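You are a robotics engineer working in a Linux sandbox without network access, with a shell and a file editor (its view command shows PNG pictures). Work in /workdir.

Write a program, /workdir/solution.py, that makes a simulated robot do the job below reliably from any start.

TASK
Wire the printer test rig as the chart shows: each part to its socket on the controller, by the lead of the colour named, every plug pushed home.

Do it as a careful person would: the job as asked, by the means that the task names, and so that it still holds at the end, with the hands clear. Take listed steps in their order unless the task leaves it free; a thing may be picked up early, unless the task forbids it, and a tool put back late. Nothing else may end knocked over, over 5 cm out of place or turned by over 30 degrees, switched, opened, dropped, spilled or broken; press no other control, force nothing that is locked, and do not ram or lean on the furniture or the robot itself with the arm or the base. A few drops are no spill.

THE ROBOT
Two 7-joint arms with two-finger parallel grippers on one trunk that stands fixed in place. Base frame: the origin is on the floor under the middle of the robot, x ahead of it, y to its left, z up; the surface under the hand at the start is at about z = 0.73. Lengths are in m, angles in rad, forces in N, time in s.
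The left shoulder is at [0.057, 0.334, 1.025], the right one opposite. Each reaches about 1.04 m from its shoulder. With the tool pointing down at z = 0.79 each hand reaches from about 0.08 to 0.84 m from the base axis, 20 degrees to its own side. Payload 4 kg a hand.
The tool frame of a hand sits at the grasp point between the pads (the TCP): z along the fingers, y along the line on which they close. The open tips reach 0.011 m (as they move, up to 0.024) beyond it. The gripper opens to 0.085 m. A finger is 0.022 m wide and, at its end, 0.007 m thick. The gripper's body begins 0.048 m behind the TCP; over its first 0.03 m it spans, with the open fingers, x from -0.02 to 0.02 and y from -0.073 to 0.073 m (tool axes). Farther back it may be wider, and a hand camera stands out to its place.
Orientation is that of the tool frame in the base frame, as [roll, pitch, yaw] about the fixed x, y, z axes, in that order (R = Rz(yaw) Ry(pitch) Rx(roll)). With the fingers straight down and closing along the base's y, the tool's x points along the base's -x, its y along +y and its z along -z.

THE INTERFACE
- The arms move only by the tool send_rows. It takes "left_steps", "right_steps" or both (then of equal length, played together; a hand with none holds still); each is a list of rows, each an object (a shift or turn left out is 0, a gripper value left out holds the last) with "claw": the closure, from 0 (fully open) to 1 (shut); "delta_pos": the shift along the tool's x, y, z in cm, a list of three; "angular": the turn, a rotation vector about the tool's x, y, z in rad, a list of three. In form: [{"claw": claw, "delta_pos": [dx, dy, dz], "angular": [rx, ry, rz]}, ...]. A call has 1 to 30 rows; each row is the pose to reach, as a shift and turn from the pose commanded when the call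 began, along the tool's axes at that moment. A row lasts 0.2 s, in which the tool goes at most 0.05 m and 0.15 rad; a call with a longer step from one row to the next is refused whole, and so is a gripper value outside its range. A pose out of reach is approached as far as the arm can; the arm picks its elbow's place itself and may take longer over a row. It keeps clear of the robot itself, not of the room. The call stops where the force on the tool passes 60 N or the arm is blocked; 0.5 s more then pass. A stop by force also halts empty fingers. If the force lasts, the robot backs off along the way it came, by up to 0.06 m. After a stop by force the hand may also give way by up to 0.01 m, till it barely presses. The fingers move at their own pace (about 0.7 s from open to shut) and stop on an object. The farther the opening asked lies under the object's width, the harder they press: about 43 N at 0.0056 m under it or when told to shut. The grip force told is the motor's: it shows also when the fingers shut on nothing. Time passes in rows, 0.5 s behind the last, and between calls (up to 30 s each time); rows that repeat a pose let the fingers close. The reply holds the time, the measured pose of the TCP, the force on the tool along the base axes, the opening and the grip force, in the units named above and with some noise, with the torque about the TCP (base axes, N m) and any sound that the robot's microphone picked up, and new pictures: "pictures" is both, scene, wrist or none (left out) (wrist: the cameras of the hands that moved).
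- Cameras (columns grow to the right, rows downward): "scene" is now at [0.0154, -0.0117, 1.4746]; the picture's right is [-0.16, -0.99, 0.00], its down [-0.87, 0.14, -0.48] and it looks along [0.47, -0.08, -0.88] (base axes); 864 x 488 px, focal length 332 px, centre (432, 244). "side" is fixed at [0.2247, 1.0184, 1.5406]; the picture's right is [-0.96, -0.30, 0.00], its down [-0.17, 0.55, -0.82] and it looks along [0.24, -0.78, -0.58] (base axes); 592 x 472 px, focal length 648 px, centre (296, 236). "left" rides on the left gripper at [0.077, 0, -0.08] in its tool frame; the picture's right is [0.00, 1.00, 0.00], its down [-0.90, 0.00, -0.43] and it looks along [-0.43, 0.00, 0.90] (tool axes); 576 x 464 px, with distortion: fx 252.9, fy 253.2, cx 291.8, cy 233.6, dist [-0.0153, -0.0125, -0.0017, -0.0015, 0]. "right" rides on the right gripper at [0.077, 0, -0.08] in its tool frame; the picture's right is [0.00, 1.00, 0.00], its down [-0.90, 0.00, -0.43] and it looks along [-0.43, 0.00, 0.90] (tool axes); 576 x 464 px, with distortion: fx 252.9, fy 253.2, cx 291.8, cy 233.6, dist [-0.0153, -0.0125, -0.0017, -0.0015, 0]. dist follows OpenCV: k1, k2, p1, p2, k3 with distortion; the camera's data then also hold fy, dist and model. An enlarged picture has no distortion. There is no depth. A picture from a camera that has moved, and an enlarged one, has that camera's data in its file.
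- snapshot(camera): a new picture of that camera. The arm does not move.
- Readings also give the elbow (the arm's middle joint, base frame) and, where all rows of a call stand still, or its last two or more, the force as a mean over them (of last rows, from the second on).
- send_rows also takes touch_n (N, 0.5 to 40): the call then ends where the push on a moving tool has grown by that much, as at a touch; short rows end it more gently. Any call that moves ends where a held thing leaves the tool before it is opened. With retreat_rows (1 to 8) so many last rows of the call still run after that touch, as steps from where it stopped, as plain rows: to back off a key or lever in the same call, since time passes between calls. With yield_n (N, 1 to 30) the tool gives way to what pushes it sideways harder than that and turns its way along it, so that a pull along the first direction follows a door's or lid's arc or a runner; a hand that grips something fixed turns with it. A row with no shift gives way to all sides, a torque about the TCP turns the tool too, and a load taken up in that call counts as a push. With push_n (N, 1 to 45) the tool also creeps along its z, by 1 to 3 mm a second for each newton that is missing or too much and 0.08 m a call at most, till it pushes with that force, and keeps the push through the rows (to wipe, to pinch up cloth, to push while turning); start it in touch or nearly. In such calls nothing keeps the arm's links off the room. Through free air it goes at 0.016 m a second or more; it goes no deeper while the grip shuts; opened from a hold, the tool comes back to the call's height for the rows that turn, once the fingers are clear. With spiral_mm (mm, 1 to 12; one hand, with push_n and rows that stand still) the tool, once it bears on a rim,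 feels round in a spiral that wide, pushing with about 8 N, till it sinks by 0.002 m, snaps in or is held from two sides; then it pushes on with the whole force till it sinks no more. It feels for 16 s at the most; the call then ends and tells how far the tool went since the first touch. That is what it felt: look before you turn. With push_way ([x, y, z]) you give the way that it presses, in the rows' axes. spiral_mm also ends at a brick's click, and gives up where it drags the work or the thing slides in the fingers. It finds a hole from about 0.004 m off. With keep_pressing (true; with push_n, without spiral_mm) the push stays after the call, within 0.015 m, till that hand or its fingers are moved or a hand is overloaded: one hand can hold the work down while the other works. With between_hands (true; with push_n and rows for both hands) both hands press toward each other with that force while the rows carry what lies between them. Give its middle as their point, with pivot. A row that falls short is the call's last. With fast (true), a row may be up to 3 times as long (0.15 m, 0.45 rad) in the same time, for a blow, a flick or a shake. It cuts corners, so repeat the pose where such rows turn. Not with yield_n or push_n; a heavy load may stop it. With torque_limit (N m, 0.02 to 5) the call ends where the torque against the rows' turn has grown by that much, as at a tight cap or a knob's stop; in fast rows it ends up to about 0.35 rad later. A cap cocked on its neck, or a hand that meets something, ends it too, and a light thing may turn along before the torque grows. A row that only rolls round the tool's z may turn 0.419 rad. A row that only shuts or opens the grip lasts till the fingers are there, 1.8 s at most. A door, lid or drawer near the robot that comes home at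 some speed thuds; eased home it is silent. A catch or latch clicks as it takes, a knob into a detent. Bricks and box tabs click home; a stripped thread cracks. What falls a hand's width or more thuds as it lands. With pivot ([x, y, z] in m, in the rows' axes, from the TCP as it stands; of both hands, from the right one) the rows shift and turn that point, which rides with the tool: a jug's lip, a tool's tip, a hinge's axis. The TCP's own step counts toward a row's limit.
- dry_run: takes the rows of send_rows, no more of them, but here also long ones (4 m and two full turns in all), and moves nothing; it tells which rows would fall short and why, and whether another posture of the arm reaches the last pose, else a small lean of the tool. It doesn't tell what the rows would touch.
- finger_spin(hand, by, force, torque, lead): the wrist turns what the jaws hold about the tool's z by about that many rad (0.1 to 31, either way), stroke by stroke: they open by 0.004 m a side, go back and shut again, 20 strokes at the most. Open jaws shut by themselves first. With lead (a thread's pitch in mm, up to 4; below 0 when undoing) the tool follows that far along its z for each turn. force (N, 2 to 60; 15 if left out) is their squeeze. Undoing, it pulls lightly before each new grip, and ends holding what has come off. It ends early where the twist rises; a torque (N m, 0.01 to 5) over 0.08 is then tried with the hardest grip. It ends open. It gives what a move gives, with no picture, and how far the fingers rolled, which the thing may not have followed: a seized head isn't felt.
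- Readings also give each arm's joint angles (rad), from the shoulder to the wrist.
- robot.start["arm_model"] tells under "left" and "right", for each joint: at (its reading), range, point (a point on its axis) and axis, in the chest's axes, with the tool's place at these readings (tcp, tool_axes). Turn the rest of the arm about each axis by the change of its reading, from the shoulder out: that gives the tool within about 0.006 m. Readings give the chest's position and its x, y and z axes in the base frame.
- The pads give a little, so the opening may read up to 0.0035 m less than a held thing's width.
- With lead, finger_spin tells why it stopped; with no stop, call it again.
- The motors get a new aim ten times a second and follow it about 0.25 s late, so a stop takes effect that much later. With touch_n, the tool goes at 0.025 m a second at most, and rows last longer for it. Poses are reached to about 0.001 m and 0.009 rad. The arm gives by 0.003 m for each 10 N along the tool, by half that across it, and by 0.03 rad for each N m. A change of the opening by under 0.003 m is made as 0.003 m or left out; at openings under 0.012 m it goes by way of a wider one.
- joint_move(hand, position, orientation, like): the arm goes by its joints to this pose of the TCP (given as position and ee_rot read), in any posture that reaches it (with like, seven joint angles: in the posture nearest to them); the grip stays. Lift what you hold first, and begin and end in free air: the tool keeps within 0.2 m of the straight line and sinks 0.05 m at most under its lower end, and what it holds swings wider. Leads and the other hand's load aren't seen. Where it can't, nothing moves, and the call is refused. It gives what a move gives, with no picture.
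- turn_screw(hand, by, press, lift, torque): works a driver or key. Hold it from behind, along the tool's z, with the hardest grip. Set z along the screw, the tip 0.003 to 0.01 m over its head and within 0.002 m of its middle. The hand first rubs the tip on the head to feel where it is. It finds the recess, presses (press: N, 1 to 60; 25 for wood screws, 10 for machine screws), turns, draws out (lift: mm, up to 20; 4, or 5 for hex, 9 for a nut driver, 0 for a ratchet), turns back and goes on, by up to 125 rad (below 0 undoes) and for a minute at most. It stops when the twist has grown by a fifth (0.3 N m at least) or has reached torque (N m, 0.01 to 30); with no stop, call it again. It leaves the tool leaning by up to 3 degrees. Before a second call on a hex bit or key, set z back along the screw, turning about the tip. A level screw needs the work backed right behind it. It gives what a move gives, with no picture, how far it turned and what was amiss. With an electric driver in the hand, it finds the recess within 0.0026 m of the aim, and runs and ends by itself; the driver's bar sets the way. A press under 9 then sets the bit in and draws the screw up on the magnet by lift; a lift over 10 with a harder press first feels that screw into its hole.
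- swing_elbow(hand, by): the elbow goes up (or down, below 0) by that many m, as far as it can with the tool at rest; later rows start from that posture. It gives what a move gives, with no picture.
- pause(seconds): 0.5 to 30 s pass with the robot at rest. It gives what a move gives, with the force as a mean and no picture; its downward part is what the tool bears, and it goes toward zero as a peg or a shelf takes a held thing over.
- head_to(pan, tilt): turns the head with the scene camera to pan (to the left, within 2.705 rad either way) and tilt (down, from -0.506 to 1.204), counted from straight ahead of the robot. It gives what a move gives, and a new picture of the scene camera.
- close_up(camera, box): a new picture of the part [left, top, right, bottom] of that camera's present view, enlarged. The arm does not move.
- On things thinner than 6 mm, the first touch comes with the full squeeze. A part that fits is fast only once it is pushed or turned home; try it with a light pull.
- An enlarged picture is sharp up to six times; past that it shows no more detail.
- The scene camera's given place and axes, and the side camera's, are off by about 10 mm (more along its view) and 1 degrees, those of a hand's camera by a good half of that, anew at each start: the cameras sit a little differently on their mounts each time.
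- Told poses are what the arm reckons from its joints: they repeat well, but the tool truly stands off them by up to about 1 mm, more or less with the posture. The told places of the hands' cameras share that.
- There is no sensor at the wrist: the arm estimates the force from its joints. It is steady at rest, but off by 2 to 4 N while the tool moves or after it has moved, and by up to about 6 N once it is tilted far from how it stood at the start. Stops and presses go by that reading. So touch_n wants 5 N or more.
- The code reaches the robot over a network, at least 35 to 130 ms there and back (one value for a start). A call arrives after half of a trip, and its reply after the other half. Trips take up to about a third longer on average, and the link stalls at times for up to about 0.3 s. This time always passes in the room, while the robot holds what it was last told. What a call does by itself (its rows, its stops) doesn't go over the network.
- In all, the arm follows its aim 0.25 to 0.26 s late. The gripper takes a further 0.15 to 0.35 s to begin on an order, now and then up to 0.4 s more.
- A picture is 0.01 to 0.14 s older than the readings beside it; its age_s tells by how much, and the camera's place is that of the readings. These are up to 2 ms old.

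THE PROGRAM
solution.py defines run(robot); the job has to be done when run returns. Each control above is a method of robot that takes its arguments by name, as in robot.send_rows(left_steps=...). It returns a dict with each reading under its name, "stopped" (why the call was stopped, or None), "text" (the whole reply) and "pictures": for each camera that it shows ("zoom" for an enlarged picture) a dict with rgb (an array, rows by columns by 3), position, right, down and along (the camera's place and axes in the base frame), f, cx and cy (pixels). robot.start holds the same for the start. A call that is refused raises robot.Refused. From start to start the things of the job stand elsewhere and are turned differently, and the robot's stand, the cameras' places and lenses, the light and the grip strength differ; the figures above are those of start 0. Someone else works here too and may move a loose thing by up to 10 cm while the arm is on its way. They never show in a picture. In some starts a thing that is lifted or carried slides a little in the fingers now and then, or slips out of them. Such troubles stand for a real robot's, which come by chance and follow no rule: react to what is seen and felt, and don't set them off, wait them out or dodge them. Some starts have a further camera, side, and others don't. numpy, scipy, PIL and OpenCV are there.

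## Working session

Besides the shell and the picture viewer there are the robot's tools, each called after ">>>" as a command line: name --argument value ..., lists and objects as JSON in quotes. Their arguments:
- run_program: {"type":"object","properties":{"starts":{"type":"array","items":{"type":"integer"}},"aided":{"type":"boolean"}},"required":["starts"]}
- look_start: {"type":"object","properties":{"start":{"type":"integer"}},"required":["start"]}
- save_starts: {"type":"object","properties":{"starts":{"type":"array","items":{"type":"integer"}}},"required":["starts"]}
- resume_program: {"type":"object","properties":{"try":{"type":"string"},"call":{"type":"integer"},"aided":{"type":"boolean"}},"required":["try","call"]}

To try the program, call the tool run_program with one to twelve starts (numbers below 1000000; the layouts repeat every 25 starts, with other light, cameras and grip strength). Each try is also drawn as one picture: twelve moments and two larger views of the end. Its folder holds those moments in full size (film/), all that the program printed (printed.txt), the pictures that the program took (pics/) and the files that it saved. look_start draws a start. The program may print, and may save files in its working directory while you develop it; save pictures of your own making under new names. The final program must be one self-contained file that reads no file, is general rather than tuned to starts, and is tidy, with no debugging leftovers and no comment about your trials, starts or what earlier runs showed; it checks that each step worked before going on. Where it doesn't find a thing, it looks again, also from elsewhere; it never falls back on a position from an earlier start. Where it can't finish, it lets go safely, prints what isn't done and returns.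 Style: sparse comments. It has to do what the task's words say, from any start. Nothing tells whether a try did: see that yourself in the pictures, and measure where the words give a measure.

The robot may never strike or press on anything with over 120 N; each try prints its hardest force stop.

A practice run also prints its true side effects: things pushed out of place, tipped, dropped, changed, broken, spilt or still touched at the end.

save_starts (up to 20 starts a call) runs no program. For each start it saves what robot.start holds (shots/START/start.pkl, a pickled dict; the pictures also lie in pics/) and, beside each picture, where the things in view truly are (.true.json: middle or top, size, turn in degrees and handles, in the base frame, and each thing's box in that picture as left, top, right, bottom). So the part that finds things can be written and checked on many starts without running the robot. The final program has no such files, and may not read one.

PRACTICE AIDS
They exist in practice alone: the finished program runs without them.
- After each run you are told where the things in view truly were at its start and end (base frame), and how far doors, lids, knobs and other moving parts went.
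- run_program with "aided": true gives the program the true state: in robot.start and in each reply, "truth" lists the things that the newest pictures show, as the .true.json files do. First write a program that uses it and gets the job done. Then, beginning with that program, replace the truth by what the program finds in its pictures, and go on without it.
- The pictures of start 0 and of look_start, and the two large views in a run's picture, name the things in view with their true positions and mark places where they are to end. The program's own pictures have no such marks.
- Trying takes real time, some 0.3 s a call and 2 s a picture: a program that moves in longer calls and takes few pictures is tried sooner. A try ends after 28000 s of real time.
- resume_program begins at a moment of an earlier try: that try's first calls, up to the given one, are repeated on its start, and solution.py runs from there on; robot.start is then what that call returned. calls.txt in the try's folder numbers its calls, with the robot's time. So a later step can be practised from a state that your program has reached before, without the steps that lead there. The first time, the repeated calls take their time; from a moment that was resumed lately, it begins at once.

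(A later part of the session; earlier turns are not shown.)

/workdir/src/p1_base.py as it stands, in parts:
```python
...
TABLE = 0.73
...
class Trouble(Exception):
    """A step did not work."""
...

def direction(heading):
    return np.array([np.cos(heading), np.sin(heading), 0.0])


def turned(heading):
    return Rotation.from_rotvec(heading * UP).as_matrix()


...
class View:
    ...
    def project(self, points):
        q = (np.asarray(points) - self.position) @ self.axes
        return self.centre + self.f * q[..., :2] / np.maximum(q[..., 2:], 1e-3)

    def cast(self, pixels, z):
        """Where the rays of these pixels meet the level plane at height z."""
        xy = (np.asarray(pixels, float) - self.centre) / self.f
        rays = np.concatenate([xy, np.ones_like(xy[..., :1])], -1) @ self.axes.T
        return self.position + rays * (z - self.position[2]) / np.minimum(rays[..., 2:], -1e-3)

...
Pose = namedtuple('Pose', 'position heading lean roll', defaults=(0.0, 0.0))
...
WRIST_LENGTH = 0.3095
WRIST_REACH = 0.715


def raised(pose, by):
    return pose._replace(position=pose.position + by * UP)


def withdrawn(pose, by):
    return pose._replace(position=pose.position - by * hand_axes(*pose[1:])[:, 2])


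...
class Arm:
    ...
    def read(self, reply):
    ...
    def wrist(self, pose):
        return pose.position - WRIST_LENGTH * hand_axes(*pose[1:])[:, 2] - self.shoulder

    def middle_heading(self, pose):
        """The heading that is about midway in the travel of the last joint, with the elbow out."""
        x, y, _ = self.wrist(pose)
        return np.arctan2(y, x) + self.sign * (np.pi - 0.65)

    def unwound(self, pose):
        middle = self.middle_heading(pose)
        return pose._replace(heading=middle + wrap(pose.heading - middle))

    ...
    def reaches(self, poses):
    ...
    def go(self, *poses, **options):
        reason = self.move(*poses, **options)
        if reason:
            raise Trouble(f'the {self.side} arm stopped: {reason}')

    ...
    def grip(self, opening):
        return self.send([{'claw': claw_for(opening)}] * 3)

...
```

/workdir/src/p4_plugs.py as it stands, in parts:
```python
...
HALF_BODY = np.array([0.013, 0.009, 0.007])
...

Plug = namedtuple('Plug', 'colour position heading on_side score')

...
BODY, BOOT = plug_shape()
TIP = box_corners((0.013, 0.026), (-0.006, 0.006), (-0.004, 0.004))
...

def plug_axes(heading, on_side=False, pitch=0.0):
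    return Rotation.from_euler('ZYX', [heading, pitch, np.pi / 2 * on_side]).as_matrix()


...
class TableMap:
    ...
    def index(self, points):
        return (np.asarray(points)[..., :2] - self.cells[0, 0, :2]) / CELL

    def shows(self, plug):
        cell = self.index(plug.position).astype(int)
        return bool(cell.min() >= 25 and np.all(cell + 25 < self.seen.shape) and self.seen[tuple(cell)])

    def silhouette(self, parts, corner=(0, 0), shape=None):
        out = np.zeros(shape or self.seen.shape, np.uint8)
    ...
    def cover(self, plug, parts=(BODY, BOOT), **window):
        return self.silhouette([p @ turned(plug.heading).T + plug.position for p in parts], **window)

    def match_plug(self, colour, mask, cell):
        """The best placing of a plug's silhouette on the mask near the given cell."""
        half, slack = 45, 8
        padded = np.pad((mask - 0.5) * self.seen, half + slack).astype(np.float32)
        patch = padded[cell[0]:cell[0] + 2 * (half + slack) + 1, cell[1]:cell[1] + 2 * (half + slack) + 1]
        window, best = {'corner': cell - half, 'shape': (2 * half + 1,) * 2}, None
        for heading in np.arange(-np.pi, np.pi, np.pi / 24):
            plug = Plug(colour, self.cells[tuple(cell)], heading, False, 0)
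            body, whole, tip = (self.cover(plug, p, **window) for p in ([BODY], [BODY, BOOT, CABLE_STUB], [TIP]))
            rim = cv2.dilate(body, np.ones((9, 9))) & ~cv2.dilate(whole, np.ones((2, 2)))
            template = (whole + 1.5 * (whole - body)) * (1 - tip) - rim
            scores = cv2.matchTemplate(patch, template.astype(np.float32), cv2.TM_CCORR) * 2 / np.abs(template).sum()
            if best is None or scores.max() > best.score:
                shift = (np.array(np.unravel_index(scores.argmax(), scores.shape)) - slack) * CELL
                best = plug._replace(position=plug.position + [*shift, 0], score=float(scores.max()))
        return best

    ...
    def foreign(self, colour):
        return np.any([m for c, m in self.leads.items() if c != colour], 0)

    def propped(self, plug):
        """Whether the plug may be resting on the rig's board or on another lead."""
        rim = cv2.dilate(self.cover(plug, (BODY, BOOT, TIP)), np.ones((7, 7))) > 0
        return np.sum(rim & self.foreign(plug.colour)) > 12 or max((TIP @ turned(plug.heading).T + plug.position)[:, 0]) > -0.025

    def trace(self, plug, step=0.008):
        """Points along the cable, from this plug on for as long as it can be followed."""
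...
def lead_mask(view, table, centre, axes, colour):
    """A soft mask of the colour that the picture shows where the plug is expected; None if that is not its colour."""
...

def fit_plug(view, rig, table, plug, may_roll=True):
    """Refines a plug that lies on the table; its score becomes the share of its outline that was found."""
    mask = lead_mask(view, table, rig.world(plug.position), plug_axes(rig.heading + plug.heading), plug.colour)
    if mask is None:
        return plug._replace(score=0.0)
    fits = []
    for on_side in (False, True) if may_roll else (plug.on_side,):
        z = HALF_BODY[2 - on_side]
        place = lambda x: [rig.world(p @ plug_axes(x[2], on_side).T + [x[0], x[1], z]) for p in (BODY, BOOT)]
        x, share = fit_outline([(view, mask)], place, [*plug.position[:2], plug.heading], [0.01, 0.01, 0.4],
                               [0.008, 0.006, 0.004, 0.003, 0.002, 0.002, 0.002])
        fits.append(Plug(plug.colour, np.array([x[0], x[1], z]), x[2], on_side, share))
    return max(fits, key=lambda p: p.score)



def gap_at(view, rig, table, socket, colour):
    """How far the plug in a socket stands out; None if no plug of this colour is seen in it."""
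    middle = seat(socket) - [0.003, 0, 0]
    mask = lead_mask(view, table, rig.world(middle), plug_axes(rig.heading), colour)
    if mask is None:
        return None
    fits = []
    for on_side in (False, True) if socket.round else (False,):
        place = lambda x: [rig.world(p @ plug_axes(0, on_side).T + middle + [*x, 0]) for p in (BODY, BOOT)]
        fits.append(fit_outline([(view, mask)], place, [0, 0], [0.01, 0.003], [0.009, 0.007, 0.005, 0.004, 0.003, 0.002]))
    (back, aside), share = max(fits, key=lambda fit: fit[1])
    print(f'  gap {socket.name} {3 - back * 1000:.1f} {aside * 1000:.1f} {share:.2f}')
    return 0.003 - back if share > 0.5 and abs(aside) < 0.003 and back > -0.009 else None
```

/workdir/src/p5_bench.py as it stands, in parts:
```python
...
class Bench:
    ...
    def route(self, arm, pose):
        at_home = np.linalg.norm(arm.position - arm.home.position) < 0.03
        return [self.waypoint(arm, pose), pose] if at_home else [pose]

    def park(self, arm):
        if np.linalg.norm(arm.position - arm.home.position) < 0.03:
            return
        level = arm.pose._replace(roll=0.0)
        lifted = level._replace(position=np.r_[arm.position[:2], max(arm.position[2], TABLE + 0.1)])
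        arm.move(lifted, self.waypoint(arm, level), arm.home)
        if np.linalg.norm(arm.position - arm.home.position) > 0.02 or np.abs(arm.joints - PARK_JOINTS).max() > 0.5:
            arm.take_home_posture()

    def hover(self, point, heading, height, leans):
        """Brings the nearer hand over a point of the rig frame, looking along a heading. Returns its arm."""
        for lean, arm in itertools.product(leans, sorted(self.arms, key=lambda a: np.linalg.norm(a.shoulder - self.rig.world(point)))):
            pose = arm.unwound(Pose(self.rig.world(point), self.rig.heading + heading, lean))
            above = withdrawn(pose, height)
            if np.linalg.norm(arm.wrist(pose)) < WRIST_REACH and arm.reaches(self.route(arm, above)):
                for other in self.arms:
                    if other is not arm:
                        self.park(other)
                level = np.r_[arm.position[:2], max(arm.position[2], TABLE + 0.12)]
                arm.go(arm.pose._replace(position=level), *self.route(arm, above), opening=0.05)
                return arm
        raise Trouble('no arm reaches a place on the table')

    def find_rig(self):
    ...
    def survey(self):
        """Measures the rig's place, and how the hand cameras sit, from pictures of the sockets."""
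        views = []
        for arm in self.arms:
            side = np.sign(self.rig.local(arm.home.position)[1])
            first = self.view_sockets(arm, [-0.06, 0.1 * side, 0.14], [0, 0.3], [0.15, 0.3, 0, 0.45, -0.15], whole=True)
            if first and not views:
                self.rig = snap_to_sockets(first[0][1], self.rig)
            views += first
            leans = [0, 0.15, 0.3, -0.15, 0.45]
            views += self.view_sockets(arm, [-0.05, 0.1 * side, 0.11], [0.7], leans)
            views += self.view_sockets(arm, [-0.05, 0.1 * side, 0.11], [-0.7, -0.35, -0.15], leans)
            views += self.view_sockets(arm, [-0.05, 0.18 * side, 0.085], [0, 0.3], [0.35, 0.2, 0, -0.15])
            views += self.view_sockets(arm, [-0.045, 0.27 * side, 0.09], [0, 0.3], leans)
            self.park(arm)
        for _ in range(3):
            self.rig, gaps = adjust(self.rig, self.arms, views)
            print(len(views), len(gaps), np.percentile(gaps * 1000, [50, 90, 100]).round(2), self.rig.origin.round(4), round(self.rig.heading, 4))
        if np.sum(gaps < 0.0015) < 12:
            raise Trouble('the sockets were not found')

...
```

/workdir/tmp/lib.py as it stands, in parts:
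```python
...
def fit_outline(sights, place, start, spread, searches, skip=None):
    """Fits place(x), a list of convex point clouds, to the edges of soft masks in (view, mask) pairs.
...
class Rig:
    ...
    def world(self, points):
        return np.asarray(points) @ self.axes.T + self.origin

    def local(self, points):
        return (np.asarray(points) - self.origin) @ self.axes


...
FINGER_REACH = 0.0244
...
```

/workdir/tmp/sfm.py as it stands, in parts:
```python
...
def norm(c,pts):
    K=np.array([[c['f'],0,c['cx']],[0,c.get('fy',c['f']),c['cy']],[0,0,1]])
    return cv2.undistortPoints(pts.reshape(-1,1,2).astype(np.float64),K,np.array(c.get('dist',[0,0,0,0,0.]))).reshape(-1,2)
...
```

View /workdir/tmp/a.png

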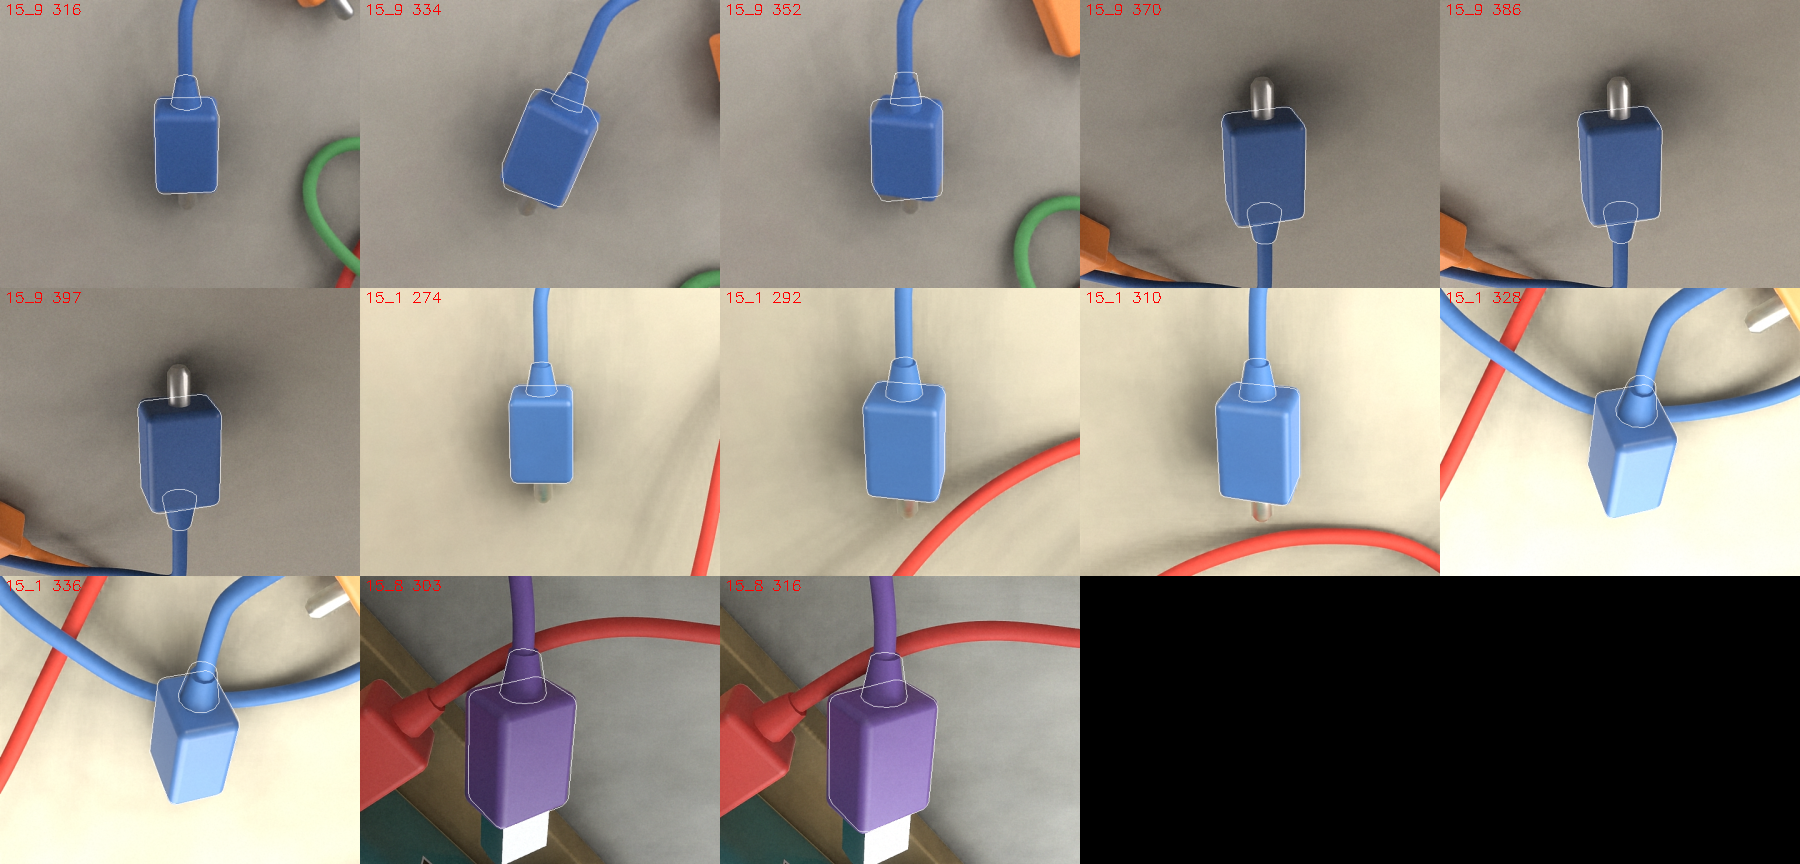

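```bash
cd /workdir && cp -r src tmp/src_v2 && python3 - <<'E'
import re
def sub(path, pairs):
    s=open(path).read()
    for a,b in pairs:
        assert s.count(a)==1,(path,a,s.count(a))
        s=s.replace(a,b)
    open(path,'w').write(s)
sub('src/p1_base.py',[("""        x, y, _ = self.wrist(pose)
        return np.arctan2(y, x) + self.sign * (np.pi - 0.65)
""","""        x, y, _ = self.wrist(pose).T
        return np.arctan2(y, x) + self.sign * (2.5 + 2.2 * np.maximum(np.hypot(x, y) - 0.56, 0))
""")])
s=open('src/p4_plugs.py').read()
a=s.index('def fit_plug('); b=s.index('def gap_at(')
s=s[:a]+'''def plug_mask(view, rig, table, plug):
    return lead_mask(view, table, rig.world(plug.position), plug_axes(rig.heading + plug.heading), plug.colour)


def refine(view, rig, mask, plug, spread):
    """Fits a plug's place and attitude, as far as `spread` frees them; its score becomes the share of its outline found."""
    place = lambda x: [rig.world(p @ plug_axes(*x[3:]).T + x[:3]) for p in (BODY, BOOT)]
    x, share = fit_outline([(view, mask)], place, [*plug.position, *plug[2:5]], spread,
                           [0.008, 0.008, 0.006, 0.004, 0.004, 0.003, 0.002, 0.002, 0.002])
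    return Plug(plug.colour, x[:3], *x[3:], share)


def fit_plug(view, rig, table, plug):
    """The pose of a loose plug: flat on the table if that explains its outline, else tilted or raised."""
    mask = plug_mask(view, rig, table, plug)
    if mask is None:
        return plug._replace(score=0.0)
    at_height = lambda p, z: p._replace(position=rig.local(view.cast(view.project(rig.world(p.position)), TABLE + z)))
    flats = [at_height(plug, z)._replace(pitch=0.0, roll=roll) for z, roll in ((HALF_BODY[2], 0), (HALF_BODY[1], np.pi / 2))]
    flat = max((refine(view, rig, mask, p, [0.01, 0.01, 0, 0.4, 0, 0]) for p in flats), key=lambda p: p.score)
    if flat.score > 0.9:
        return flat
    starts = [at_height(flat, z)._replace(pitch=pitch, roll=roll) for (z, pitch), roll
              in itertools.product(((0.009, 0), (0.012, 0.3), (0.028, 0)), (0, 0.6, -0.6, np.pi / 2))]
    free = max((refine(view, rig, mask, p, [0.02, 0.02, 0.02, 0.4, 0.5, 0.6]) for p in starts), key=lambda p: p.score)
    resting = -np.min(BODY @ plug_axes(*free[2:5])[2])
    if free.score < flat.score + 0.06:
        return flat
    return at_height(free, resting) if free.position[2] < resting + 0.0035 else free


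'''+s[b:]
open('src/p4_plugs.py','w').write(s)
sub('src/p4_plugs.py',[
("Plug = namedtuple('Plug', 'colour position heading on_side score')","Plug = namedtuple('Plug', 'colour position heading pitch roll score', defaults=(0.0, 0.0, 0.0, 1.0))"),
("""def plug_axes(heading, on_side=False, pitch=0.0):
    return Rotation.from_euler('ZYX', [heading, pitch, np.pi / 2 * on_side]).as_matrix()
""","""def plug_axes(heading, pitch=0.0, roll=0.0):
    return Rotation.from_euler('ZYX', [heading, pitch, roll]).as_matrix()


def on_side(plug):
    return abs(np.sin(plug.roll)) > 0.7
"""),
("heading, False, 0)\n            body","heading)\n            body"),
('''    def propped(self, plug):
        """Whether the plug may be resting on the rig's board or on another lead."""
        rim = cv2.dilate(self.cover(plug, (BODY, BOOT, TIP)), np.ones((7, 7))) > 0
        return np.sum(rim & self.foreign(plug.colour)) > 12 or max((TIP @ turned(plug.heading).T + plug.position)[:, 0]) > -0.025

''',''),
('''    def shows(self, plug):
        cell = self.index(plug.position).astype(int)
        return bool(cell.min() >= 25 and np.all(cell + 25 < self.seen.shape) and self.seen[tuple(cell)])

''',''),
("""    for on_side in (False, True) if socket.round else (False,):
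        place = lambda x: [rig.world(p @ plug_axes(0, on_side).T""","""    for roll in (0, np.pi / 2) if socket.round else (0,):
        place = lambda x: [rig.world(p @ plug_axes(0, 0, roll).T"""),
("{share:.2f}')\n","{share:.2f}')  # DBG\n"),
])
sub('src/p5_bench.py',[("round(self.rig.heading, 4))\n","round(self.rig.heading, 4))  # DBG\n"),
("""            return
        level = arm.pose._replace(roll=0.0)
""","""            return
        if arm.opening < 0.022:
            arm.grip(0.028)
        level = arm.pose._replace(roll=0.0)
"""),
('''    def hover(self, point, heading, height, leans):
        """Brings the nearer hand over a point of the rig frame, looking along a heading. Returns its arm."""
        for lean, arm in itertools.product(leans, sorted(self.arms, key=lambda a: np.linalg.norm(a.shoulder - self.rig.world(point)))):
            pose = arm.unwound(Pose(self.rig.world(point), self.rig.heading + heading, lean))
            above = withdrawn(pose, height)
            if np.linalg.norm(arm.wrist(pose)) < WRIST_REACH and arm.reaches(self.route(arm, above)):
                for other in self.arms:
                    if other is not arm:
                        self.park(other)
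                level = np.r_[arm.position[:2], max(arm.position[2], TABLE + 0.12)]
                arm.go(arm.pose._replace(position=level), *self.route(arm, above), opening=0.05)
                return arm
        raise Trouble('no arm reaches a place on the table')
''','''    def hover(self, point, headings, leans, height, shift=(0, 0, 0)):
        """Brings the nearer hand over a point from which it could go on by `shift`. Returns its arm, or None."""
        nearest = sorted(self.arms, key=lambda a: np.linalg.norm(a.shoulder - self.rig.world(point)))
        for lean, arm, heading in itertools.product(leans, nearest, headings):
            pose = arm.unwound(Pose(self.rig.world(point), self.rig.heading + heading, lean))
            way = self.route(arm, withdrawn(pose, height))
            then = [withdrawn(pose._replace(position=pose.position + self.rig.axes @ s), FINGER_REACH) for s in (np.zeros(3), shift)]
            if arm.reaches(way + then * bool(np.any(shift))):
                for other in self.arms:
                    if other is not arm:
                        self.park(other)
                level = np.r_[arm.position[:2], max(arm.position[2], TABLE + 0.12)]
                arm.go(arm.pose._replace(position=level), *way, opening=0.05)
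                return arm
        return None
'''),
])
sub('src/p1_base.py',[("WRIST_REACH = 0.715\n","WRIST_REACH = 0.715\nFINGER_REACH = 0.0244\n")])
E
grep -h "line up" runs/015_start*/out.txt runs/014_start5/out.txt | cut -c1-150
```

```text
  line up controller X seen False hole [0. 0. 0.] slid [-0.2 -0.5 -0.  -0.  -2.8] share 0.86
  line up X motor seen False hole [0. 0. 0.] slid [ 0.6 -1.  -0.   0.1 -2.9] share 0.88
  line up controller FAN seen True hole [-1.3 -0.2  0. ] slid [ 0.2 -0.7  0.  -0.2 -3.1] share 0.85
  line up controller X seen True hole [-0.  -0.3  0. ] slid [ 0.2  0.  -0.   0.1 -2.1] share 0.86
  line up X motor seen False hole [0. 0. 0.] slid [-0.  -0.2  0.  -0.4 -0.6] share 0.84
  line up controller FAN seen True hole [-0.2 -0.1  0. ] slid [-0.   0.1  0.  -0.  -1.2] share 0.74
  line up fan seen True hole [1.1 0.1 0. ] slid [ 1.   1.2  0.  -0.7 -4.3] share 0.72
  line up feed motor seen True hole [ 0.1 -0.1  0. ] slid [ 0.5  0.2  0.  -0.1  2.8] share 0.90
  line up controller X seen False hole [0. 0. 0.] slid [ 0.5 -0.1 -0.  -0.   2. ] share 0.89
  line up X motor seen True hole [0.2 0.1 0. ] slid [ 0.  -0.6 -0.  -0.3  5.8] share 0.87
  line up Y motor seen True hole [-0.8  0.2  0. ] slid [ 0.1 -0.2 -0.  -0.1  5.3] share 0.87
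  line up controller Y seen True hole [-0.4  0.   0. ] slid [ 0.3 -0.8 -0.  -0.2  7. ] share 0.87
  line up controller FAN seen False hole [0. 0. 0.] slid [-0.4  0.1 -0.  -0.3  5.6] share 0.88
  line up controller X seen True hole [-1.2 -0.2  0. ] slid [-0.6  0.1 -0.  -0.1  3.8] share 0.85
  line up X motor seen False hole [0. 0. 0.] slid [-0.2  0.1  0.   0.1 -0.5] share 0.84
  line up controller FAN seen True hole [ 0.2 -0.2  0. ] slid [-0.1  0.   0.  -0.5  1.5] share 0.78
  line up fan seen True hole [-0.2  0.2  0. ] slid [ 0.  -0.4  0.  -1.  -2. ] share 0.74
  line up controller FEED seen True hole [-0.7 -0.2  0. ] slid [ 0.4  0.3  0.  -0.5  7. ] share 0.81
  line up feed motor seen True hole [ 0.1 -0.   0. ] slid [ 0.  -0.4  0.   0.   3.4] share 0.90
  line up Z motor seen True hole [-0.1  0.1  0. ] slid [ 0.9  0.   0.  -0.2 -3.1] share 0.76
  line up controller Z seen True hole [-0.6 -0.2  0. ] slid [ 0.2 -0.5  0.  -0.2  0.6] share 0.78
  line up controller HEAT seen True hole [-0.6 -0.2  0. ] slid [ 0.2  0.4  0.  -0.4  2.2] share 0.78
  line up heater seen True hole [-0.3  0.2  0. ] slid [ 1.3  0.3  0.  -0.2  2.4] share 0.84
  line up Y motor seen True hole [-2.6 -0.1  0. ] slid [ 0.8 -0.7 -0.   0.  -3.8] share 0.87
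  line up controller Y seen True hole [ 1.1 -0.1  0. ] slid [ 0.2  1.6  0.  -0.8 -3.1] share 0.80
```

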